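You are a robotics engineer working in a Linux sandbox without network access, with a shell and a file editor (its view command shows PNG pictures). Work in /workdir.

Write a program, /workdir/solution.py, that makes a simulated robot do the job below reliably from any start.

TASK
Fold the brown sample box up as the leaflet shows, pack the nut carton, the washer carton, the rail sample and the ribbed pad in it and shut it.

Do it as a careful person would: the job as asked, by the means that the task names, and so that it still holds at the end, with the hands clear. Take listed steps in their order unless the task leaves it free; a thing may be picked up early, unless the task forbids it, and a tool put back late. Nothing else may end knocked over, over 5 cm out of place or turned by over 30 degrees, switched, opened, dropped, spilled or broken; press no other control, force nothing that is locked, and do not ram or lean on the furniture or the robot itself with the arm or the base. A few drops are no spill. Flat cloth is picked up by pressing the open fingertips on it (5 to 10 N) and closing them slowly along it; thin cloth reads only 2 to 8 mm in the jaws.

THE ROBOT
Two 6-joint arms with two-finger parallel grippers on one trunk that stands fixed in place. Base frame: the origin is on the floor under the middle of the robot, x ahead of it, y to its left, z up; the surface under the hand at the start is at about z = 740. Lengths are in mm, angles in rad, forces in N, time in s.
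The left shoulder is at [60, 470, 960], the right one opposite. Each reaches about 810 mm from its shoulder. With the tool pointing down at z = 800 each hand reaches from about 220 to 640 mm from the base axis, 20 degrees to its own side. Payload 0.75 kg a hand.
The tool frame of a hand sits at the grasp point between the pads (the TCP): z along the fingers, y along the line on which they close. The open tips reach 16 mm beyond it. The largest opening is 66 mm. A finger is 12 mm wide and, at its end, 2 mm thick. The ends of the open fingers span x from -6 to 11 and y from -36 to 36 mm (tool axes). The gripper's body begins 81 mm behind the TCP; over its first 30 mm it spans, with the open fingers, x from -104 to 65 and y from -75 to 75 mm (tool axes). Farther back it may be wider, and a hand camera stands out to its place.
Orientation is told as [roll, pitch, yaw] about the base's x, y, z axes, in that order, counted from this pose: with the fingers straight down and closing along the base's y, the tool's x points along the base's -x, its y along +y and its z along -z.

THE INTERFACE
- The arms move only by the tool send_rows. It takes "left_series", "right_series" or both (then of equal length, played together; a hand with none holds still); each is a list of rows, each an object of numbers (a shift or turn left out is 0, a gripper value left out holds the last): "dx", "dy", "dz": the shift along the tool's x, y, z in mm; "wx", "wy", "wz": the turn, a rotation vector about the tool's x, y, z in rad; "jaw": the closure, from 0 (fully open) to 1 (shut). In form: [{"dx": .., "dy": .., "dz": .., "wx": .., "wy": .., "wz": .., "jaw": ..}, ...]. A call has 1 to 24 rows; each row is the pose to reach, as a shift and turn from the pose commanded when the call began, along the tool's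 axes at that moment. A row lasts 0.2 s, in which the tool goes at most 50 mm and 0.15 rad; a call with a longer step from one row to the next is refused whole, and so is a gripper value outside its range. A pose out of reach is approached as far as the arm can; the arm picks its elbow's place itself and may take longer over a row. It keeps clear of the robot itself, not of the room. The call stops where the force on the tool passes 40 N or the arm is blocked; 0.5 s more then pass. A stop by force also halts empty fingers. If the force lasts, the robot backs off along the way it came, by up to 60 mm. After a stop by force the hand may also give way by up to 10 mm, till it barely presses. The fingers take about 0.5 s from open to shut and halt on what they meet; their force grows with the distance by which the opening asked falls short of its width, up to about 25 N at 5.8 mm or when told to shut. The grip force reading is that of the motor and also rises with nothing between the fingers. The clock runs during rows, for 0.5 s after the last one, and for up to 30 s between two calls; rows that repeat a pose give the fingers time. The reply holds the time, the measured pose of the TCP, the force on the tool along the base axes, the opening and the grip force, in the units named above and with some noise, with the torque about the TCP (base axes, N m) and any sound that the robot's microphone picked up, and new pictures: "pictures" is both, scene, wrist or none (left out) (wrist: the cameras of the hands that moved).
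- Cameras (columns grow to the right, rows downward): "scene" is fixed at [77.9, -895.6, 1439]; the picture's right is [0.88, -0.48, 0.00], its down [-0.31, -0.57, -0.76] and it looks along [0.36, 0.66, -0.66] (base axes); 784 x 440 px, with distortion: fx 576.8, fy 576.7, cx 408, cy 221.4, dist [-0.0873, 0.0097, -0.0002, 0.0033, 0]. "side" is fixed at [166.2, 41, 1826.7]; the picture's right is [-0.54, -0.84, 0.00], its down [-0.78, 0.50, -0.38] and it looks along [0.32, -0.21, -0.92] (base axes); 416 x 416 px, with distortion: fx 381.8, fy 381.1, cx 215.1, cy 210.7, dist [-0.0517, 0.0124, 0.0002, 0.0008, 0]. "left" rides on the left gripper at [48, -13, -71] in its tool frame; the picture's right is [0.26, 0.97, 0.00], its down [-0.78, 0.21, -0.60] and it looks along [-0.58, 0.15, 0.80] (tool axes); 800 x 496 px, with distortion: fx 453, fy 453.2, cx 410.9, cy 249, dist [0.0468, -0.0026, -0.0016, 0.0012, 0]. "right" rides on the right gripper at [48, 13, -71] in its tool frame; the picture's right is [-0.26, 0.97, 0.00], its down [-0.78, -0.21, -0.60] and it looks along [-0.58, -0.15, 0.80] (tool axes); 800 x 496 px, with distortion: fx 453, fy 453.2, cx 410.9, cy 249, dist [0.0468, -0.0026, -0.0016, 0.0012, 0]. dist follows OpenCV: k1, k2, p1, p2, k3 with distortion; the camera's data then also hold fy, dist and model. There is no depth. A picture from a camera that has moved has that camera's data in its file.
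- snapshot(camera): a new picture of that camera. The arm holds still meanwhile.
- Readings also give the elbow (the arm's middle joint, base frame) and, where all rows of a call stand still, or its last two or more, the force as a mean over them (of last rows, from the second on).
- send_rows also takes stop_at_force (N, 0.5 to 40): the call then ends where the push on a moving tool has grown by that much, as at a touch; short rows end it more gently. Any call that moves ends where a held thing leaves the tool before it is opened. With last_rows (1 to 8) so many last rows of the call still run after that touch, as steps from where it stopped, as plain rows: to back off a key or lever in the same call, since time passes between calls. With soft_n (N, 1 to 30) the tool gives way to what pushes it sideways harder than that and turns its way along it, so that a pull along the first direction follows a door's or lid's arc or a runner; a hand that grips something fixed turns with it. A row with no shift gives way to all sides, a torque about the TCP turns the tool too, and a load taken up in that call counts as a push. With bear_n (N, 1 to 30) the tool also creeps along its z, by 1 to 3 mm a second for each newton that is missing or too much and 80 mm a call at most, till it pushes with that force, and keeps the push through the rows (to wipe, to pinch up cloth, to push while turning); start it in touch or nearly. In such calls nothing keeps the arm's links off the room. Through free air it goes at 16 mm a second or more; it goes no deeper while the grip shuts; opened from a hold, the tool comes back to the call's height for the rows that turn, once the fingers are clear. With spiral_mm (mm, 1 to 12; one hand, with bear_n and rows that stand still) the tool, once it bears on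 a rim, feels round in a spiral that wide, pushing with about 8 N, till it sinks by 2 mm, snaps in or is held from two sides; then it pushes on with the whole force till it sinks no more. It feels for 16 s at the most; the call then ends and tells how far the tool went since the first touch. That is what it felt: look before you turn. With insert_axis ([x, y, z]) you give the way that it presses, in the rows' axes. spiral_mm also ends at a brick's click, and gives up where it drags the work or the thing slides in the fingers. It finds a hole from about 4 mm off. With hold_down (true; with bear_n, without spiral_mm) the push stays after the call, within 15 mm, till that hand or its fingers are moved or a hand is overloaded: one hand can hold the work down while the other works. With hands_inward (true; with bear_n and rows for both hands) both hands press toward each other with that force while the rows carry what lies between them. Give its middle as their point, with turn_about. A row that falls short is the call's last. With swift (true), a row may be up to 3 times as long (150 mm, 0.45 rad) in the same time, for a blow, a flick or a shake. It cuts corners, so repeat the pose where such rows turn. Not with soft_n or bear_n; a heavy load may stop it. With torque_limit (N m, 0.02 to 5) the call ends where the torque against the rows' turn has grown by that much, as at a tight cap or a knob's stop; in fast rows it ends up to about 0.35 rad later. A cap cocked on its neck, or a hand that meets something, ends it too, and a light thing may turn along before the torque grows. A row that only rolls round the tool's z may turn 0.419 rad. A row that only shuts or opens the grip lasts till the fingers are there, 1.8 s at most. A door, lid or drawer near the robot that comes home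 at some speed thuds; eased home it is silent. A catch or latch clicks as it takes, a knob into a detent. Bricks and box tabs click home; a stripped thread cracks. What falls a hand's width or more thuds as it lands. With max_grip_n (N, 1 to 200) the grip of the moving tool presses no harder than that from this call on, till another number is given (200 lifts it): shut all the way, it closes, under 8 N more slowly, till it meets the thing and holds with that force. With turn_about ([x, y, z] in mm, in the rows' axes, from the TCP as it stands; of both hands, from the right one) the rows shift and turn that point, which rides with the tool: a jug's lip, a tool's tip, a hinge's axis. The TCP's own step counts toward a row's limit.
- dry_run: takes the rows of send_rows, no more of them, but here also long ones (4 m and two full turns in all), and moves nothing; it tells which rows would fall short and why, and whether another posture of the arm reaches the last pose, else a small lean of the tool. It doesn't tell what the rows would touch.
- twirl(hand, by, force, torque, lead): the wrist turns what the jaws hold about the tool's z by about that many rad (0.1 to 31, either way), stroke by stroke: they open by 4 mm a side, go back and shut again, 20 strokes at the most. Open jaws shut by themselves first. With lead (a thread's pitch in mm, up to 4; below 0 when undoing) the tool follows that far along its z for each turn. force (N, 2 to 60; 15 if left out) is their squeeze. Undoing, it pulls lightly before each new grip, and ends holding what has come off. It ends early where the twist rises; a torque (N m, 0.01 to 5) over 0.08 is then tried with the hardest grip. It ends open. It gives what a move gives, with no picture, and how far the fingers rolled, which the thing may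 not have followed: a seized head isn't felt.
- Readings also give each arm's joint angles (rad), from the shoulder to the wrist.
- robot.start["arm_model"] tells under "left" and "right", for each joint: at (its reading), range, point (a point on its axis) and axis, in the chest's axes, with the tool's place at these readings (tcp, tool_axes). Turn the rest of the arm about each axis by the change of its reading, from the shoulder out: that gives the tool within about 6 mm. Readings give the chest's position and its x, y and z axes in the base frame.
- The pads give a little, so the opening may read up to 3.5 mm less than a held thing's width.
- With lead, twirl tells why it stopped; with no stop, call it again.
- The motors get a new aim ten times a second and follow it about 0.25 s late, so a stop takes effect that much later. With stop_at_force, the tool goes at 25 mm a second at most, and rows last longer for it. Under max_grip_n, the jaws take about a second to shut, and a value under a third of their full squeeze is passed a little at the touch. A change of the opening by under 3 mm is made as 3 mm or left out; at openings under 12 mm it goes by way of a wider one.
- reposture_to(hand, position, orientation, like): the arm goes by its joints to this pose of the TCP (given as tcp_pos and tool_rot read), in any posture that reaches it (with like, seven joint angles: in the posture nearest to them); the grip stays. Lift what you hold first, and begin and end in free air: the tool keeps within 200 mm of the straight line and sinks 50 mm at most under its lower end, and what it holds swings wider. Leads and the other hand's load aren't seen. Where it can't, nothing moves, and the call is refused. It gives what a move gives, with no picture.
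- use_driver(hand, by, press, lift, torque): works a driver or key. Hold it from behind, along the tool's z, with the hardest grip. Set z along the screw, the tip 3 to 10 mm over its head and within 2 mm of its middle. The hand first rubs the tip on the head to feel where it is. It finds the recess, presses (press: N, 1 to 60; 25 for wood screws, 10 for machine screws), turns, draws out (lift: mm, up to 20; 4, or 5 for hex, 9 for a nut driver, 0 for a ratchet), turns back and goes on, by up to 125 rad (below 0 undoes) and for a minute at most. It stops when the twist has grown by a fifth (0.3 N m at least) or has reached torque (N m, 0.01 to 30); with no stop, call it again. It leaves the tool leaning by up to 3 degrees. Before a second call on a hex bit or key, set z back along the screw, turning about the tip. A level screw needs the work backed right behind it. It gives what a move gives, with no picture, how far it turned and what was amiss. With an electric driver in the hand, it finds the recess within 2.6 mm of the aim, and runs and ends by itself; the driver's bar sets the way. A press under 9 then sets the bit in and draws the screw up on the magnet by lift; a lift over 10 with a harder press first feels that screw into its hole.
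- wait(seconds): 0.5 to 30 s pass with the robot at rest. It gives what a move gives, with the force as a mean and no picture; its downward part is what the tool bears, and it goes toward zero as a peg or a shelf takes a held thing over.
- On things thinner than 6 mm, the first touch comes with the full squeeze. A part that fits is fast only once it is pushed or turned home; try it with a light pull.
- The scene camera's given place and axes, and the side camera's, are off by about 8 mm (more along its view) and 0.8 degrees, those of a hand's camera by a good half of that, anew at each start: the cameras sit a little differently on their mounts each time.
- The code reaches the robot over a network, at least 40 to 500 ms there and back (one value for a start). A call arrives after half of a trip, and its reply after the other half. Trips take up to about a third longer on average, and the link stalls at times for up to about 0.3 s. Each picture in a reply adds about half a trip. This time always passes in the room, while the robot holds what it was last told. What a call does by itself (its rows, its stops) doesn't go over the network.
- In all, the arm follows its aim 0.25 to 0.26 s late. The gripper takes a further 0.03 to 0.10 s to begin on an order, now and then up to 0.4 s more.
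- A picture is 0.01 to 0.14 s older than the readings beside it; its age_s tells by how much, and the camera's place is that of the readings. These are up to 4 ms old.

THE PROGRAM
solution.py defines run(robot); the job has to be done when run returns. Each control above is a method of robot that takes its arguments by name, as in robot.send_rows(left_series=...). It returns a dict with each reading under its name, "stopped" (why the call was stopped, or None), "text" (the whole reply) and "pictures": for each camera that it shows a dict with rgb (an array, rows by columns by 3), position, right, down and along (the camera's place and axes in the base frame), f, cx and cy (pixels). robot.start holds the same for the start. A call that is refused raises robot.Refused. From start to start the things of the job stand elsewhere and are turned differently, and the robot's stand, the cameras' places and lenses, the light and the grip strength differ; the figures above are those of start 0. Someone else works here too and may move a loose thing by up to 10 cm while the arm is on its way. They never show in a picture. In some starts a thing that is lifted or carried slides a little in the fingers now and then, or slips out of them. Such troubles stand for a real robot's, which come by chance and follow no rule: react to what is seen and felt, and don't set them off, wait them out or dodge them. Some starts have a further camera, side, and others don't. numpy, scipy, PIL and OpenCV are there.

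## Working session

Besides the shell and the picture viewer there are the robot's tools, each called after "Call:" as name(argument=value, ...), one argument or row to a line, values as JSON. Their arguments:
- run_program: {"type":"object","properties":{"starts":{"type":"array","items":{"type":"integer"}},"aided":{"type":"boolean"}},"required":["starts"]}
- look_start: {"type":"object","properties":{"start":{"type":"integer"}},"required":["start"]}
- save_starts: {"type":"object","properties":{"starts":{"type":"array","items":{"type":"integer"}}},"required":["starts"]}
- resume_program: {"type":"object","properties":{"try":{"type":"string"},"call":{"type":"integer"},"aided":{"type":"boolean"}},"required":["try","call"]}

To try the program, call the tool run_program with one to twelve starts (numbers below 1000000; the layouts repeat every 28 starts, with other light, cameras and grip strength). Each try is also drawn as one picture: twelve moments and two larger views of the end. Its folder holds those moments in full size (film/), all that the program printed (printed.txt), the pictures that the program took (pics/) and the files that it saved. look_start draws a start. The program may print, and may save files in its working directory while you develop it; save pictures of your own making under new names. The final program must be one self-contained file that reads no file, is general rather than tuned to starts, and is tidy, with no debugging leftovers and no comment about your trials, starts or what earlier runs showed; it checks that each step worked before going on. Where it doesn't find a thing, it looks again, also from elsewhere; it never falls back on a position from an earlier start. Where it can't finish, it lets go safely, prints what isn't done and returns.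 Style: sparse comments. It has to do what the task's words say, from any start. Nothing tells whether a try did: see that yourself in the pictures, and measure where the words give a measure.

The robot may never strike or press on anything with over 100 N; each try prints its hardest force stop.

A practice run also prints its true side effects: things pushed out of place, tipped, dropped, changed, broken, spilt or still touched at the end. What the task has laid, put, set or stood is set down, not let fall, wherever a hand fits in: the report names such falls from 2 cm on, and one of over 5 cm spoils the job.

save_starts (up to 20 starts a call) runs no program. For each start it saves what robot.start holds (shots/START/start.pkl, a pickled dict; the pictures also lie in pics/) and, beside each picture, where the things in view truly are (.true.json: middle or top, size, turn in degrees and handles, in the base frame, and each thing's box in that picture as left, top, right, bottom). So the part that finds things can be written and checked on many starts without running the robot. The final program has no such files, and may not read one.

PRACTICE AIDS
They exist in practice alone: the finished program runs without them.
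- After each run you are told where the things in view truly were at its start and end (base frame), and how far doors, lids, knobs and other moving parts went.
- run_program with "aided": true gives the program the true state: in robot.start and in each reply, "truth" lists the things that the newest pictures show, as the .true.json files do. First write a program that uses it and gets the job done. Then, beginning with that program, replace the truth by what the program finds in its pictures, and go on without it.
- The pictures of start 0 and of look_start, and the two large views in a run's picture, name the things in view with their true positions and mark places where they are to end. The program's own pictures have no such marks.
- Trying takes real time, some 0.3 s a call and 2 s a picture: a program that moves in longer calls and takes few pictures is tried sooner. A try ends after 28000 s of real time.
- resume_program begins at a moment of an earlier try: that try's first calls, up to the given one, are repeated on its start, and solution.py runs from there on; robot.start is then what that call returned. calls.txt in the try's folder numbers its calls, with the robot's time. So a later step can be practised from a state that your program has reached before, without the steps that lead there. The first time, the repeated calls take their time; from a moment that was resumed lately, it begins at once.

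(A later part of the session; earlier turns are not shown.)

```bash
cd /workdir; cat src/a_geom.py src/b_arm.py
```

```text
"""Fold the sample box from its flat blank, pack the four samples and shut the lid.

Box frame: origin in the middle of the floor, u across the box, v toward the lid, z up
from the table. Lengths are in mm, forces in N; leans and hinge angles are in degrees.
"""
import re
from collections import namedtuple
from contextlib import suppress
from functools import partial
from itertools import product

import cv2
import numpy as np
from numpy.linalg import norm
from scipy.optimize import least_squares
from scipy.spatial import ConvexHull
from scipy.spatial.transform import Rotation

TABLE_Z = 740.0
U, V, Z = np.eye(3)
NO_FORCE = np.zeros(3)


class Trouble(Exception):
    """A step could not be carried out."""


# ---------------------------------------------------------------- geometry

def turn(vector):
    return Rotation.from_rotvec(vector).as_matrix()


def turn_vector(matrix):
    return Rotation.from_matrix(matrix).as_rotvec()


def unit(vectors):
    return vectors / (norm(vectors, axis=-1, keepdims=True) + 1e-9)


def wrap(angle, period=2 * np.pi):
    return (angle + period / 2) % period - period / 2


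def heading(degrees, first, second):
    return np.cos(np.radians(degrees)) * first + np.sin(np.radians(degrees)) * second


def climb(score, start, steps):
    """Coordinate search for the maximum of score."""
    x, best = np.array(start, float), score(start)
    for scale in (1, 0.5, 0.25, 0.1, 0.05):
        moves = np.vstack([np.diag(steps), -np.diag(steps)]) * scale
        for _ in range(12):
            scores = [score(x + move) for move in moves]
            if max(scores) <= best:
                break
            x, best = x + moves[np.argmax(scores)], max(scores)
    return x


def tool(yaw, lean_u=0, lean_v=0):
    """Tool axes with the fingers down and the wrist leaning toward +u and +v."""
    yaw, lean_u, lean_v = np.radians([yaw, lean_u, lean_v])
    return turn(lean_u * V) @ turn(-lean_v * U) @ turn(yaw * Z) @ np.diag([-1.0, 1, -1])


class Frame:
    """A frame on the table; flip = -1 mirrors it, so that the hands can trade roles."""

    def __init__(self, x=0.0, y=0.0, yaw=0.0, flip=1):
        self.pose, self.flip = np.array([x, y, yaw]), flip
        self.origin = np.array([x, y, TABLE_Z])
        self.axes = turn(yaw * Z) * [1, flip, 1]

    def point(self, p):
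        return self.origin + np.asarray(p, float) @ self.axes.T

    def local(self, p):
        return (p - self.origin) @ self.axes

    def tool(self, axes):
        return self.axes @ axes * [1, self.flip, 1]

    def moved(self, change):
        return Frame(*(self.pose + change), self.flip)

    def gap(self, other):
        change = other.pose - self.pose
        return np.array([*change[:2], wrap(change[2])])


TABLE = Frame()


# ---------------------------------------------------------------- arms

UPPER_ARM = np.array([59.6, 0, 300])
FOREARM = 300.0
WRIST_TO_TCP = 200.0
TIP = np.array([2.6, 0, 16.0])
REACH = 586.0
OPEN = 66.0
JOINT_LOW = np.array([-3.0, -1.8, 0.32, -3.0, -1.8, -3.03])
JOINT_HIGH = np.array([3.0, 1.21, 3.08, 3.0, 2.18, 3.03])
JOINT_STIFFNESS = np.array([60, 330, 380, 22, 70, 8.0])
ROW_KEYS = ('dx', 'dy', 'dz', 'wx', 'wy', 'wz', 'jaw')

# A waypoint: place of the tip, tool axes, opening, force to apply, and the finger whose tip
# is meant (+1, -1, or 0 for the middle). What is left out stays as it was.
Way = namedtuple('Way', 'at axes width force finger', defaults=[None] * 5)


class Hand:
    """One arm: its kinematics, its calibration and what it was last told."""

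    def __init__(self, name, start):
        self.name, self.side = name, 1 if name == 'right' else -1
        self.shoulder = np.array([60, -470 * self.side, 960.0])
        self.offsets, self.mount_error = np.zeros(6), np.zeros(6)
        self.slack = np.zeros(6)
        self.mate, self.green = None, None
        self.read(start)
        self.finger = 0
        self.rest()
        picture, (tcp, axes) = start['pictures'][name], self.reading
        self.mount = (np.asarray(picture['position']) - tcp) @ axes, axes.T @ camera_axes(picture)

    def read(self, reply):
        axes = Rotation.from_euler('xyz', reply[self.name + '_tool_rot']).as_matrix() @ tool(0)
        self.reading = np.array(reply[self.name + '_tcp_pos'], float), axes
        self.opening, self.felt = reply[self.name + '_gripper_width'], reply[self.name + '_ft_force']

    def rest(self):
        """Take the measured pose as the commanded one, as the robot does after a stop."""
        self.sent, self.aim, self.force = self.reading, self.tip(), NO_FORCE
        self.width = np.clip(self.opening, 0, OPEN)

    def astray(self):
        return norm(self.tip()[0] - self.aim[0])

    def infer_command(self):
        """A blocked arm may drop its command without telling; where it rests in free air shows the new one."""
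        q = self.inverse(*self.reading)
        self.sent, self.aim = self.forward(q - self.lag(self.links(q)[0][3])), self.tip()

    def links(self, q):
        """A point on each joint's axis, these axes, and the tool's axes."""
        s = self.side
        base = turn(s * q[0] * Z)
        elbow = self.shoulder + base @ turn(q[1] * V) @ UPPER_ARM
        forearm = base @ turn((q[1] + q[2]) * V)
        wrist = elbow + FOREARM * forearm[:, 2]
        rolled = forearm @ turn(s * q[3] * Z)
        axes = rolled @ turn(q[4] * V) @ turn(s * q[5] * Z)
        pivots = [self.shoulder, self.shoulder, elbow, wrist, wrist, wrist]
        spins = [s * Z, base[:, 1], base[:, 1], s * forearm[:, 2], rolled[:, 1], s * axes[:, 2]]
        return np.array(pivots), np.array(spins), axes

    def forward(self, q):
        pivots, _, axes = self.links(q)
        return pivots[3] + WRIST_TO_TCP * axes[:, 2], axes

    def inverse(self, tcp, axes):
        arm = tcp - WRIST_TO_TCP * axes[:, 2] - self.shoulder
        upper, crook = norm(UPPER_ARM), np.arctan2(UPPER_ARM[0], UPPER_ARM[2])
        bend = np.arccos(np.clip((arm @ arm - upper ** 2 - FOREARM ** 2) / (2 * upper * FOREARM), -1, 1))
        pitch = (np.arctan2(norm(arm[:2]), arm[2]) - crook
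                 - np.arctan2(FOREARM * np.sin(bend), upper + FOREARM * np.cos(bend)))
        swing, s = np.arctan2(arm[1], arm[0]), self.side
        m = (turn(swing * Z) @ turn((pitch + bend + crook) * V)).T @ axes
        return np.array([s * swing, pitch, bend + crook, s * np.arctan2(m[1, 2], m[0, 2]),
                         np.arccos(np.clip(m[2, 2], -1, 1)), s * np.arctan2(m[2, 1], -m[2, 0])])

    def joints(self, tip, axes):
        return self.inverse(tip - axes @ TIP, axes)

    def arm(self, tip, axes):
        return tip - axes @ (TIP + WRIST_TO_TCP * Z) - self.shoulder

    def lean_in(self, tip, axes):
        """Lean the tool toward the shoulder as far as it takes to reach the point."""
        for _ in range(60):
            arm = self.arm(tip, axes)
            if norm(arm) <= REACH:
                return axes
            axes = turn(0.01 * unit(np.cross(axes[:, 2], arm))) @ axes
        raise Trouble(f'the {self.name} hand cannot reach {tip.round()}')

    def tip(self):
        tcp, axes = self.forward(self.inverse(*self.reading) + self.offsets)
        return tcp + axes @ TIP, axes

    def camera(self, q, offsets, mount_error):
        tcp, axes = self.forward(q + offsets)
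        return tcp + axes @ (self.mount[0] + mount_error[:3]), axes @ turn(mount_error[3:]) @ self.mount[1]

    def lag(self, wrist):
        """How far the joints rest from their command; the shoulder's share grows with the reach."""
        load = norm((wrist - self.shoulder)[:2]) / 500
        friction = np.array([0.0015, 0.016 * load, 0.006, 0.002, 0.003, 0.003])
        return [0, 0.025 * load - 0.017, -0.001, 0, 0.002, 0] - friction * self.slack

    def plan(self, frame, ways, step, twist):
        """Rows through the waypoints, with friction, sag and the wanted force fed forward."""
        rows = []
        for way in ways:
            (p0, r0), w0, f0 = self.aim, self.width, self.force
            finger = self.finger if way.finger is None else way.finger * frame.flip
            r1 = r0 if way.axes is None else frame.tool(way.axes)
            w1 = w0 if way.width is None else way.width
            f1 = f0 if way.force is None else frame.axes @ way.force
            p1 = p0
            if way.at is not None:
                p1 = frame.point(way.at) - r1[:, 1] * finger * w1 / 2 + tip_rise(r1, finger) * Z
            r1 = self.lean_in(p1, r1)
            q0, q1, swing = self.joints(p0, r0), self.joints(p1, r1), turn_vector(r0.T @ r1)
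            far = norm(swing) > 0.8 or norm(p1 - p0) > 150
            count = int(np.ceil(max(norm(p1 - p0) / step, norm(swing) / twist, norm(f1 - f0) / 3,
                                    abs(w1 - w0) / 25, far * abs(q1 - q0).max() / twist, 1)))
            last = q0
            for t in np.arange(1, count + 1) / count:
                p, w = p0 + t * (p1 - p0), w0 + t * (w1 - w0)
                r = self.lean_in(p, self.forward(q0 + t * (q1 - q0))[1] if far else r0 @ turn(t * swing))
                q = self.joints(p, r)
                self.slack, last = np.clip(self.slack + (q - last) / 0.002, -1, 1), q
                pivots, spins, _ = self.links(q)
                torque = np.cross(spins, p + r[:, 1] * finger * w / 2 - pivots) @ (f0 + t * (f1 - f0)) / 1000
                q = q - self.offsets
                if (q < JOINT_LOW).any() or (q > JOINT_HIGH).any():
                    raise Trouble(f'the {self.name} arm would pass a joint limit')
                q = np.clip(q - self.lag(pivots[3]) + torque / JOINT_STIFFNESS, JOINT_LOW, JOINT_HIGH)
                rows.append((*self.forward(q), 1 - w / OPEN))
            self.aim, self.width, self.force, self.finger = (p1, r1), w1, f1, finger
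        return rows


def tip_rise(axes, finger):
    """How far the lowest corner of a leaning fingertip lies under its middle."""
    across = max(axes[2, 2] - 2 * finger * axes[2, 1], 0) if finger else 2 * abs(axes[2, 1])
    return 4.3 * abs(axes[2, 0]) + across


def camera_axes(picture):
    return np.array([picture['right'], picture['down'], picture['along']], float).T


def between(a, b, t):
    return a[0] + t * (b[0] - a[0]), a[1] @ turn(t * turn_vector(a[1].T @ b[1])), b[2]


class Arms:
    """Plays waypoints on both arms and takes pictures with their cameras."""

    def __init__(self, robot):
        self.robot = robot
        self.left, self.right = self.hands = Hand('left', robot.start), Hand('right', robot.start)
        self.left.mate, self.right.mate = self.right, self.left
        self.clicks = 0

    def move(self, frame, paths, step=30, twist=0.12, hold=0, carrying=False, **options):
        paths = {hand: paths.get(hand, [Way()]) for hand in self.hands if hand in paths or hand.force.any()}
        saved = {hand: dict(vars(hand)) for hand in paths}
        try:
            rows = {hand: hand.plan(frame, ways, step, twist) for hand, ways in paths.items()}
        except Trouble:
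            for hand, state in saved.items():
                vars(hand).update(state)
            raise
        count = max(map(len, rows.values())) + hold
        rows = [{hand: own[min(k, len(own) - 1)] for hand, own in rows.items()} for k in range(count)]
        while rows:
            rows = self.subdivide(rows)
            stop = self.send(rows[:24], options)
            if not stop:
                rows = rows[24:]
            elif 'held thing' in stop and not carrying:
                for hand in self.hands:
                    hand.sent = hand.reading
                row = re.search(r'row (\d+)', stop)
                rows = rows[min(int(row[1]) if row else 24, len(rows), 24) - 1:]
            else:
                for hand in self.hands:
                    hand.rest()
                raise Trouble(stop)

    @staticmethod
    def subdivide(rows):
        result, last = [], {hand: hand.sent for hand in rows[0]}
        for row in rows:
            parts = 1 + int(max(max(norm(row[h][0] - last[h][0]) / 48,
                                    norm(turn_vector(last[h][1].T @ row[h][1])) / 0.145) for h in row))
            result += [{h: between(last[h], row[h], (k + 1) / parts) for h in row} for k in range(parts)]
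            last = row
        return result

    def send(self, rows, options):
        series = {}
        for hand in rows[0]:
            tcp, axes = hand.sent
            series[hand.name + '_series'] = [
                dict(zip(ROW_KEYS, map(float, [*(p - tcp) @ axes, *turn_vector(axes.T @ r), jaw])))
                for p, r, jaw in (row[hand] for row in rows)]
        reply = self.robot.send_rows(**series, **options)
        for hand in rows[0]:
            hand.sent = rows[-1][hand][:2]
        self.hear(reply)
        return reply['stopped']

    def wait(self, seconds):
        self.hear(self.robot.wait(seconds=seconds))

    def hear(self, reply):
        self.clicks += reply['text'].count('click')
        for hand in self.hands:
            hand.read(reply)

    def view(self, hand):
        if hand.astray() > 16:
            raise Trouble(f'the {hand.name} hand is not where it was sent')
        return View(hand, self.robot.snapshot(camera=hand.name)['pictures'][hand.name])
```

```bash
cd /workdir; cat src/c_see.py src/d_box.py
```

```text
# ---------------------------------------------------------------- seeing

MAP_CELL = 4.0
MAP_X, MAP_Y = np.meshgrid(np.arange(100, 900, MAP_CELL), np.arange(-700, 700, MAP_CELL), indexing='ij')


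def sample(image, pixels):
    pixels = pixels.astype(np.float32)
    return cv2.remap(image.astype(np.float32), pixels[..., 0], pixels[..., 1], cv2.INTER_LINEAR)


def cells(points):
    """Map indices of points on the table."""
    index = np.rint((points[..., :2] - [MAP_X[0, 0], MAP_Y[0, 0]]) / MAP_CELL).astype(int)
    return index[..., 0].clip(0, MAP_X.shape[0] - 1), index[..., 1].clip(0, MAP_X.shape[1] - 1)


def fill_hull(mask, pixels):
    cv2.fillConvexPoly(mask, cv2.convexHull(np.rint(pixels * 8).astype(np.int32)), 1, shift=3)


class View:
    """A hand camera's picture, with its colours told relative to the table's green."""

    def __init__(self, hand, picture):
        self.hand, self.opening, self.lens = hand, hand.opening, picture
        axes = Rotation.from_matrix(camera_axes(picture) @ hand.mount[1].T).as_matrix()
        self.q = hand.inverse(np.asarray(picture['position']) - axes @ hand.mount[0], axes)
        self.rgb = cv2.GaussianBlur(np.asarray(picture['rgb'], np.float32), (0, 0), 0.9)
        self.size = self.rgb.shape[:2]
        red, green, blue = np.log(self.rgb + 4).transpose(2, 0, 1)
        tone = np.stack([red - green, blue - green, green], -1)
        clear = FINGERS.silhouette(self, self.fingers(hand.mount_error)) == 0
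        greenish = tone[clear & (tone[..., 0] < -0.13) & (tone[..., 1] < -0.08) & (green > 3.6)]
        if len(greenish) > 8000 or hand.green is None:
            hand.green = np.median(greenish, 0) if len(greenish) else np.array([-0.23, -0.24, 4.7])
        self.red, self.blue, self.light = (tone - hand.green).transpose(2, 0, 1)
        self.clear = clear
        lit = clear & (self.light > -1.0)
        metal = (self.red + self.blue > 0.23) & (self.light > 0.15)
        self.table = lit & (self.red < 0.14) & (abs(self.blue) < 0.17) & ~metal
        self.card = lit & (abs(self.red - 0.42) < 0.22) & (abs(self.blue + 0.12) < 0.24)

    def fingers(self, mount_error):
        place, axes = self.hand.mount[0] + mount_error[:3], turn(mount_error[3:]) @ self.hand.mount[1]
        return np.array([axes.T] * 2), (np.outer([0.5, -0.5], self.opening * V) - place) @ axes

    def camera(self):
        return self.hand.camera(self.q, self.hand.offsets, self.hand.mount_error)

    def project(self, points):
        """Pixels of points given in the camera's axes."""
        k1, k2, p1, p2, _ = self.lens['dist']
        x, y = (np.clip(points[..., k] / np.maximum(points[..., 2], 1), -6, 6) for k in (0, 1))
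        r2 = np.minimum(x * x + y * y, 1.5)
        gain = 1 + k1 * r2 + k2 * r2 * r2
        x, y = x * gain + 2 * p1 * x * y + p2 * (r2 + 2 * x * x), y * gain + p1 * (r2 + 2 * y * y) + 2 * p2 * x * y
        return np.stack([self.lens['cx'] + self.lens['f'] * x, self.lens['cy'] + self.lens['fy'] * y], -1)

    def on_table(self, pixel, height):
        """Where the ray through a pixel comes down to that height; None if it is too far for how low the camera is."""
        place, axes = self.camera()
        ray = axes @ [(pixel[0] - self.lens['cx']) / self.lens['f'], (pixel[1] - self.lens['cy']) / self.lens['fy'], 1]
        drop = place[2] - TABLE_Z - height
        return place - ray * drop / ray[2] if unit(ray)[2] < -np.clip(drop / 250, 0.2, 0.45) else None

    def top_down(self, image, height=0.0):
        place, axes = self.camera()
        points = (np.stack([MAP_X, MAP_Y, np.full_like(MAP_X, TABLE_Z + height)], -1) - place) @ axes
        return sample(image, self.project(points))


class Shape:
    """Convex parts, given by their corners and sampled along their edges."""

    def __init__(self, parts):
        rows = []
        for part, corners in enumerate(parts):
            hull = ConvexHull(corners)
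            for (face, k), other in np.ndenumerate(hull.neighbors):
                first, second = hull.equations[[face, other], :3]
                if face < other and first @ second < 0.9999:
                    a, b = hull.points[np.delete(hull.simplices[face], k)]
                    rows += [[part, 0 < t < 1, *(a + t * (b - a)), *unit(b - a), *first, *second]
                             for t in np.linspace(0, 1, int(norm(b - a) / 4) + 2)]
        rows = np.array(rows)
        self.part, self.inner = rows[:, 0].astype(int), rows[:, 1] > 0
        self.vectors = rows[:, 2:].reshape(-1, 4, 3)

    def placed(self, poses, chosen=slice(None)):
        """Points, edge directions and the two face normals, for poses (axes, origins) of the parts."""
        axes, origins = poses[0][self.part[chosen]], poses[1][self.part[chosen]]
        points, along, first, second = np.einsum('nij,nkj->kni', axes, self.vectors[chosen])
        return points + origins, along, first, second

    def silhouette(self, view, poses, chosen=True):
        points = self.placed(poses)[0]
        pixels, mask = view.project(points), np.zeros(view.size, np.uint8)
        for part in np.unique(self.part[(points[:, 2] > 10) & chosen]):
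            fill_hull(mask, pixels[(self.part == part) & (points[:, 2] > 10)])
        return mask


def prism(outline, height):
    return [(u, v, z) for u, v in outline for z in (0, height)]


FINGER = np.array([(-1.63, -0.09, 15.85), (6.82, 0.08, 16.24), (8.4, 2.24, 15), (-1.6, 2.2, 15),
                   (-25.1, 6.2, -51), (21.3, 28.8, -48.2), (21, 7, -48), (-25, 28, -51)])
FINGERS = Shape([FINGER, FINGER * [1, -1, 1]])


def in_camera(camera, frame, poses):
    place, axes = camera
    return axes.T @ frame.axes @ poses[0], (frame.point(poses[1]) - place) @ axes


def match_edges(view, shape, poses, inside, outside, span, usable):
    """For the samples on the shape's silhouette, the nearest step from inside to outside."""
    points, along, first, second = shape.placed(poses)
    pixels = view.project(points)
    normals = unit(view.project(points + along) - pixels)[:, ::-1] * [1, -1]
    normals *= np.sign(((view.project(points + first + second) - pixels) * normals).sum(1))[:, None]
    rim = ((points * first).sum(1) * (points * second).sum(1) < 0) & (points[:, 2] > 30) & shape.inner & usable
    rim &= (pixels > 0).all(1) & (pixels < view.size[::-1]).all(1)
    rim &= sample(shape.silhouette(view, poses), pixels[:, None] + normals[:, None] * [[3], [7]]).max(1) < 0.1
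    chosen = np.flatnonzero(rim)
    if not len(chosen):
        return chosen, pixels[chosen], normals[chosen], 0
    offsets = np.arange(-span - 3, span + 3.1, 0.5)
    lines = pixels[chosen, None] + normals[chosen, None] * offsets[:, None]
    rgb, within, without = (sample(image, lines) for image in (view.rgb, inside, outside))
    strength = norm(rgb[:, 8:-4] - rgb[:, 4:-8], axis=2) * (within[:, :-12] > 0.5) * (without[:, 12:] > 0.5)
    strength /= 1 + (offsets[6:-6] / span) ** 2
    best, found = strength.argmax(1), strength.max(1) > 5
    seen = ((within + without)[:, [0, -1]] > 0.5).all(1)
    return chosen[found], lines[found, best[found] + 6], normals[chosen[found]], int((seen | found).sum())


Fit = namedtuple('Fit', 'x covariance inliers share')


def fit_edges(view, shape, place, sigma, inside, outside, spans, usable=True):
    """Adjust the parameters of place(x), a priori zero +- sigma, till the shape's edges match the picture."""
    sigma = np.array(sigma, float)
    x = np.zeros(len(sigma))
    for span in spans:
        chosen, pixels, normals, seen = match_edges(view, shape, place(x), inside, outside, span, usable)
        scale = max(span / 4, 1.0)

        def misfit(y):
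            return ((view.project(shape.placed(place(y), chosen)[0]) - pixels) * normals).sum(1)

        slopes = np.array([(misfit(x + d) - misfit(x - d)) / (2 * d.sum()) for d in np.diag(sigma / 100)])
        for _ in range(5):
            errors = misfit(x)
            weighted = slopes * 0.2 / (scale ** 2 + errors ** 2)
            covariance = np.linalg.inv(weighted @ slopes.T + np.diag(sigma ** -2))
            x = x - covariance @ (weighted @ errors + x / sigma ** 2)
    inliers = int((abs(misfit(x)) < 2).sum())
    return Fit(x, covariance, inliers, inliers / max(seen, 1))


# ---------------------------------------------------------------- the box

def rectangle(u0, u1, v0, v1):
    return [(u0, v0), (u1, v0), (u1, v1), (u0, v1)]


def mirrored(outline, s):
    return [(s * u, v) for u, v in outline]


CARD = 3.0
HINGE_Z = 1.4
WALL = 48.0
LID = 143.1

# Each panel: the one it hangs on, a point of its hinge, the way it points when flat, its outline.
Panel = namedtuple('Panel', 'parent hinge out outline')
PANELS = {
    'floor': Panel(None, None, None, rectangle(-96.3, 96.3, -76.6, 76.6)),
    'front wall': Panel('floor', -76.6 * V, -V, rectangle(-97.8, 97.8, -124.6, -76.6)),
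    'wall top': Panel('front wall', -124.6 * V, -V, rectangle(-93.5, 93.5, -131.5, -124.6)),
    'inner wall': Panel('wall top', -131.5 * V, -V, [(-93.4, -131.5), (93.4, -131.5), (91.5, -176.1), (-91.5, -176.1)]),
    'back wall': Panel('floor', 76.6 * V, V, rectangle(-96, 96, 76.6, 124.5)),
    'lid': Panel('back wall', 124.5 * V, V, rectangle(-92, 92, 124.5, 267.6)),
    'flap': Panel('lid', 267.6 * V, V, [(-86.9, 267.6), (86.9, 267.6), (75.2, 306.9), (-75.2, 306.9)]),
}
for _s in (1, -1):
    PANELS['tab', _s] = Panel('inner wall', -176.1 * V, -V, rectangle(37.3 * _s, 69.5 * _s, -179.1, -176.1))
    PANELS['side', _s] = Panel('floor', 96.3 * _s * U, _s * U, rectangle(96.3 * _s, 144.9 * _s, -73.3, 73.3))
    PANELS['front ear', _s] = Panel(('side', _s), -73.3 * V, -V, mirrored(
        [(99.5, -73.3), (143, -73.3), (143, -111.8), (133, -131.8), (99.5, -131.8)], _s))
    PANELS['back ear', _s] = Panel(('side', _s), 73.3 * V, V, mirrored(
        [(99.4, 73.3), (142.4, 73.3), (142.4, 108.7), (132.4, 128.6), (99.4, 128.6)], _s))
    PANELS['wing', _s] = Panel('lid', 92 * _s * U, _s * U, mirrored(
        [(92, 130.5), (104.6, 135), (117.4, 148.2), (131.6, 174.1), (131.6, 245.2), (92, 260.6)], _s))
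BOX = Shape([prism(panel.outline, CARD) for panel in PANELS.values()])


def panel_poses(angles):
    poses = {}
    for name, panel in PANELS.items():
        axes, origin = poses.get(panel.parent, (np.eye(3), np.zeros(3)))
        if angles.get(name):
            hinge, fold = panel.hinge + HINGE_Z * Z, turn(np.radians(angles[name]) * np.cross(panel.out, Z))
            axes, origin = axes @ fold, origin + axes @ (hinge - fold @ hinge)
        poses[name] = axes, origin
    return tuple(np.array(column) for column in zip(*poses.values()))


FLAT = panel_poses({})


def footprint(frame, outlines):
    mask = np.zeros(MAP_X.shape, np.uint8)
    for outline in outlines:
        points = frame.point(np.pad(outline, ((0, 0), (0, 1))))
        fill_hull(mask, (points[:, 1::-1] - [MAP_Y[0, 0], MAP_X[0, 0]]) / MAP_CELL)
    return mask


def blank_print(frame):
    return footprint(frame, [panel.outline for panel in PANELS.values()])


def find_blank(views):
    """Coarse pose of the flat blank, from anywhere on the table."""
    votes = [view.top_down(view.card.astype(float) - view.table) for view in views]
    evidence = sum(votes) / (sum(map(abs, votes)) + 0.5)
    middle, half, best = np.array(MAP_X.shape) // 2, 90, (0, None)
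    for yaw in np.radians(np.arange(0, 360, 3)):
        inside = blank_print(Frame(MAP_X[tuple(middle)], MAP_Y[tuple(middle)], yaw))
        pattern = 2.0 * inside - cv2.dilate(inside, np.ones((17, 17)))
        pattern = pattern[middle[0] - half:middle[0] + half + 1, middle[1] - half:middle[1] + half + 1]
        score = cv2.filter2D(evidence, -1, pattern, borderType=cv2.BORDER_CONSTANT) / abs(pattern).sum()
        cell = np.unravel_index(score.argmax(), score.shape)
        if score[cell] > best[0]:
            best = score[cell], (MAP_X[cell], MAP_Y[cell], yaw)
    if best[0] < 0.25:
        raise Trouble('the flat box is not to be seen')
    x, y, yaw = best[1]
    return Frame(x, y, wrap(yaw, np.pi), 1 if np.cos(yaw) > 0 else -1)


def carried_by(names):
    """Which samples of the box's edges lie on these panels or on those that hang on them."""
    carried = set(names)
    for name, panel in PANELS.items():
        if panel.parent in carried:
            carried.add(name)
    return np.array([name in carried for name in PANELS])[BOX.part]


def refit_box(view, frame, angles, spans, ignored=()):
    """The pose of the box and the angles of its bent hinges, from values close by; None if it isn't there."""
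    (place, axes), bent = view.camera(), [name for name in angles if angles[name]]

    def state(x):
        return frame.moved(x[:3]), {**angles, **{name: angles[name] + d for name, d in zip(bent, x[9:])}}

    def placed(x):
        moved, changed = state(x)
        return in_camera((place + x[3:6], turn(x[6:9]) @ axes), moved, panel_poses(changed))

    sigma = [10, 10, 0.04] + [0.6] * 3 + [0.002] * 3 + [3] * len(bent)
    fit = fit_edges(view, BOX, placed, sigma, view.card, view.table, spans, ~carried_by(ignored))
    return state(fit.x) if fit.inliers >= 25 and fit.share >= 0.6 else None


def agreement(view, frame, angles, ignored=()):
    """How well the box's silhouette covers the card and spares the table."""
    inside = BOX.silhouette(view, in_camera(view.camera(), frame, panel_poses(angles)), ~carried_by(ignored)) > 0
    return np.count_nonzero(inside & view.card) - np.count_nonzero(inside & view.table)


def read_back_wall(view, frame, angles):
    """Little of the back wall's own outline shows, so its angle is sought together with the lid's."""
    pairs = product(np.arange(0, 91, 2.0), np.arange(0, 93, 9.2))
    return max(pairs, key=lambda pair: agreement(view, frame, {**angles, 'back wall': pair[0], 'lid': pair[1]}))[0]


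def read_hinge(view, frame, angles, name, ignored):
    """A hinge's angle, by the silhouette and by the contrast along the panel's edges."""
    if name == 'back wall':
        return read_back_wall(view, frame, angles)
    contrast = np.hypot(*np.gradient(view.light)) * cv2.erode(view.clear.astype(np.uint8), np.ones((9, 9)))
    own = BOX.part == list(PANELS).index(name)

    def score(angle):
        guess = {**angles, name: angle}
        points = BOX.placed(in_camera(view.camera(), frame, panel_poses(guess)), own)[0]
        edges = np.minimum(sample(contrast, view.project(points)[None]), 0.06).mean()
        return agreement(view, frame, guess, ignored) + 30000 * edges

    return max(np.arange(-50 if angles[PANELS[name].parent] > 45 else 0, 112, 2.0), key=score)


def locate_box(view, frame, angles, unsure):
    """The pose of the box and its hinge angles; those named unsure may be anything."""
    spans = 24, 12, 6, 4
    for _ in range(2):
        start, guess = unsure and refit_box(view, frame, angles, spans, unsure) or (frame, angles)
        for k, name in enumerate(unsure):
            guess = {**guess, name: read_hinge(view, start, guess, name, unsure[k + 1:])}
        state = refit_box(view, start, guess, spans)
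        if state:
            return state
        pose = climb(lambda p: agreement(view, Frame(*p, frame.flip), guess), frame.pose, [30, 30, 0.15])
        frame = Frame(*pose, frame.flip)
    return None


class Calibration:
    """Joint offsets and camera mounts of both arms, from pictures of the flat blank."""

    SIGMA = np.array([0.04] * 6 + [3.5] * 3 + [0.007] * 3)
    NOISE = np.diag(np.array([0.5] * 3 + [0.002] * 3) ** 2)

    def __init__(self, hands):
        self.hands, self.frames, self.sightings, self.mounts = hands, [], [], []

    def add_fingers(self, view):
        dark = (view.light < -0.8) | (view.light < -0.3) & (view.blue > 0.1)
        ground = (view.light > -0.8) & (abs(view.blue + 0.05) < 0.2)
        fit = fit_edges(view, FINGERS, view.fingers, self.SIGMA[6:], dark, ground, (35, 20, 10, 5, 3))
        if fit.inliers >= 22 and fit.share >= 0.85:
            self.mounts.append((view.hand, fit.x, np.linalg.inv(np.linalg.cholesky(fit.covariance + 4 * self.NOISE))))

    def add_blank(self, view, spans):
        """Find the camera relative to the blank, which lies at about the newest of self.frames."""
        frame, (place, axes) = self.frames[-1], view.camera()

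        def camera(x):
            return place + x[:3], turn(x[3:]) @ axes

        fit = fit_edges(view, BOX, lambda x: in_camera(camera(x), frame, FLAT),
                        [20] * 3 + [0.06] * 3, view.card, view.table, spans)
        if fit.inliers < 50 or fit.share < 0.7:
            return False
        whiten = np.linalg.inv(np.linalg.cholesky(fit.covariance + self.NOISE))
        self.sightings.append((view.hand, view.q, len(self.frames) - 1, frame, camera(fit.x), whiten))
        return True

    def solve(self):
        def split(x):
            errors = dict(zip(self.hands, x[:24].reshape(2, 12)))
            return errors, [frame.moved(d) for frame, d in zip(self.frames, x[24:].reshape(-1, 3))]

        def residuals(x):
            errors, frames = split(x)
            terms = [whiten @ (errors[hand][6:] - seen) for hand, seen, whiten in self.mounts]
            for hand, q, k, then, (seen_place, seen_axes), whiten in self.sightings:
                place, axes = hand.camera(q, errors[hand][:6], errors[hand][6:])
                swing = then.axes @ frames[k].axes.T @ axes @ seen_axes.T
                terms.append(whiten @ np.r_[then.point(frames[k].local(place)) - seen_place, turn_vector(swing)])
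            return np.concatenate([x / sigma] + [term / (1 + term @ term / 40) ** 0.35 for term in terms])

        sigma = np.r_[self.SIGMA, self.SIGMA, [100, 100, 0.5] * len(self.frames)]
        start = np.concatenate([np.r_[hand.offsets, hand.mount_error] for hand in self.hands])
        x = least_squares(residuals, np.pad(start, (0, len(sigma) - 24)), x_scale=sigma, max_nfev=15).x
        errors, self.frames = split(x)
        for hand in self.hands:
            hand.offsets, hand.mount_error = errors[hand][:6], errors[hand][6:]
            hand.aim = hand.tip()
        return self.frames[-1]
```

```bash
cd /workdir; cat src/e_items.py
```

```text
# ---------------------------------------------------------------- the samples

def purple(view):
    return (view.blue > 0.42) & (view.red > 0.15) & (view.light > -1.2)


def yellow(view):
    overexposed = (view.rgb[..., 1] > 222) & (view.blue < 0.05) & (abs(view.red - 0.22) < 0.09)
    return (view.blue + 0.8 * abs(view.red - 0.35) < -0.3) & (view.light > -0.8) | overexposed


def pale(view):
    return (abs(view.red - 0.2) < 0.2) & (abs(view.blue - 0.24) < 0.17) & (view.light > -0.15) & ~view.table


def black(view):
    return (view.light < -0.9) | (view.light < -0.3) & (view.red > 0.1) & (abs(view.blue - 0.3) < 0.17)


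Item = namedtuple('Item', 'name size colour label')
ITEMS = (Item('nut carton', (62, 42, 19), purple, True), Item('washer carton', (62, 42, 19), yellow, True),
         Item('rail sample', (80, 20, 20), pale, False), Item('ribbed pad', (45, 45, 18), black, False))
Sighting = namedtuple('Sighting', 'frame size score')


def outline(size, margin=0):
    return rectangle(-size[0] / 2 - margin, size[0] / 2 + margin, -size[1] / 2 - margin, size[1] / 2 + margin)


def fit_block(view, coloured, size, centre):
    """Lay a block of that size over the pixels that have its colours, and then on its edges."""
    place, axes = view.camera()
    corners, rim = np.array(prism(outline(size), size[2])), np.array(prism(outline(size, 5), size[2]))
    distance = max((centre - place) @ axes[:, 2], 60)
    radius = int(norm(size) * view.lens['f'] / distance) + 10
    corner = view.project((centre - place) @ axes).astype(int) - radius
    bare = (view.table | view.card) & ~coloured
    own, clear, ground = (cv2.warpAffine(image.astype(np.float32), np.c_[np.eye(2), -corner], (2 * radius,) * 2)
                          for image in (coloured, view.clear, bare))
    gap = int(4 * view.lens['f'] / distance) * 2 + 1
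    own = cv2.morphologyEx(own, cv2.MORPH_CLOSE, cv2.getStructuringElement(cv2.MORPH_ELLIPSE, (gap, gap)))
    ground *= 1 - own

    def drawn(pose, points):
        mask = np.zeros(own.shape, np.float32)
        fill_hull(mask, view.project((Frame(*pose).point(points) - place) @ axes) - corner)
        return mask

    def score(pose):
        return np.vdot(0.3 * drawn(pose, corners[1::2]) + drawn(pose, corners), own - ground)

    def placed(change):
        return in_camera((place, axes), Frame(*pose + change), (np.eye(3)[None], np.zeros((1, 3))))

    pose = climb(score, max(([*centre[:2], yaw] for yaw in np.arange(12) * np.pi / 12), key=score), [10, 10, 0.25])
    spans = [max(mm * view.lens['f'] / distance, 3) for mm in (9, 5, 2.5, 1.2)]
    pose = pose + fit_edges(view, Shape([corners]), placed, [8, 8, 0.15], view.clear & ~bare, bare, spans).x
    top, ring = drawn(pose, corners[1::2]), drawn(pose, rim) - drawn(pose, corners)
    shown = np.vdot(top + ring, clear) / max((top + ring).sum(), 1)
    filled = np.vdot(top, own) / max(np.vdot(top, clear), 1)
    apart = np.vdot(ring, ground) / max(np.vdot(ring, clear), 1)
    return Sighting(Frame(*pose), size, filled + apart + shown if min(shown - 0.1, filled, apart) > 0.6 else 0)


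def sight_item(view, item, near=None, radius=0):
    """The best match for the item in a picture, within the radius of a place if one is given."""
    seed = (item.colour(view) & view.clear).astype(np.uint8)
    seed = cv2.morphologyEx(cv2.morphologyEx(seed, cv2.MORPH_OPEN, np.ones((2, 2))), cv2.MORPH_CLOSE, np.ones((7, 7)))
    own = (item.colour(view) | (pale(view) & item.label)) & view.clear
    _, _, stats, centres = cv2.connectedComponentsWithStats(seed)
    sightings = []
    for area, pixel in zip(stats[1:, cv2.CC_STAT_AREA], centres[1:]):
        centre = view.on_table(pixel, 14)
        if centre is None or not (170 < centre[0] < 840 and abs(centre[1]) < 660):
            continue
        area = area * (norm(centre - view.camera()[0]) / view.lens['f']) ** 2 / np.prod(item.size[:2])
        if 0.12 < area < 4 and (near is None or norm((centre - near)[:2]) < radius):
            sightings.append(fit_block(view, own, item.size, centre))
    return max((sighting for sighting in sightings if sighting.score), key=lambda s: s.score, default=None)


Grasp = namedtuple('Grasp', 'tip axes strain')
GRIP_Z = 7.0
# In the tool's axes from the tip: where to hover for two looks, and balls of 35 mm round the gripper's body.
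HOVER, CLOSE_BY = np.array([(30, 0, -110), (26, 0, -52)])
BODY = np.array([(45, 0, -100), (-5, 50, -105), (-5, -50, -105), (-85, 0, -128), (0, 0, -170), (0, 0, -230)])
PLATFORM = (-500, -900, -500), (180, 900, 93)
RAISED_LID = (-100, 70, 0), (100, 212, 185)


def clearance(tip, axes, frame, block):
    """How far the body of a hand that comes down to the tip stays from a block."""
    points = frame.local(tip + np.vstack([BODY, BODY + HOVER]) @ axes.T)
    return norm(points - points.clip(*block), axis=1).min() - 35


def choose_grasp(hand, sighting, lean, room, box):
    """Across the thing's width with the given lean if possible, else the least strained way to reach it."""
    length, width, height = sighting.size
    tip, grasps = sighting.frame.point(grip_point(sighting)), []
    for quarter in range(0, 4, 1 if length == width else 2):
        for skew in (0, 12, -12, 24, -24):
            for leaning in (lean, 0, 20, 30, 38):
                wanted = sighting.frame.axes @ turn(np.radians(90 * quarter + skew) * Z) @ tool(0, -leaning)
                if norm(hand.arm(tip, wanted)) > REACH + 40:
                    continue
                axes = hand.lean_in(tip, wanted)
                q, extra = hand.joints(tip, axes), np.degrees(norm(turn_vector(axes.T @ wanted)))
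                if q[4] < 0.3 or abs(q[5]) > 2.75 or abs(q[3]) > 2.0 or abs(axes[2, 0]) > 0.66:
                    continue
                space = room[cells(tip + np.outer([-40, -32, 32, 40], axes[:, 1]))].min()
                strain = abs(skew) + 2 * extra + 0.5 * abs(leaning - lean)
                strain += 2 * max(5 - clearance(tip, axes, TABLE, PLATFORM), 0)
                if box:
                    strain += max(12 - clearance(tip, axes, box, RAISED_LID), 0)
                grasps.append((strain + 2 * max(8 - space, 0) + abs(q[5]) + abs(q[3]), Grasp(tip, axes, strain)))
    if not grasps:
        raise Trouble(f'the {hand.name} hand cannot reach it')
    return min(grasps, key=lambda pair: pair[0])[1]


def grip_point(sighting):
    return (sighting.size[2] - 19 + GRIP_Z) * Z


def distance_to(mask):
    """For each cell of the map, how far it is from the mask."""
    return cv2.distanceTransform((mask == 0).astype(np.uint8), cv2.DIST_L2, 5) * MAP_CELL


def edge_points(size):
    return np.array([(a * size[0] / 2, b * size[1] / 2, 0) for a in (-1, -0.5, 0, 0.5, 1) for b in (-1, 0, 1)])
```

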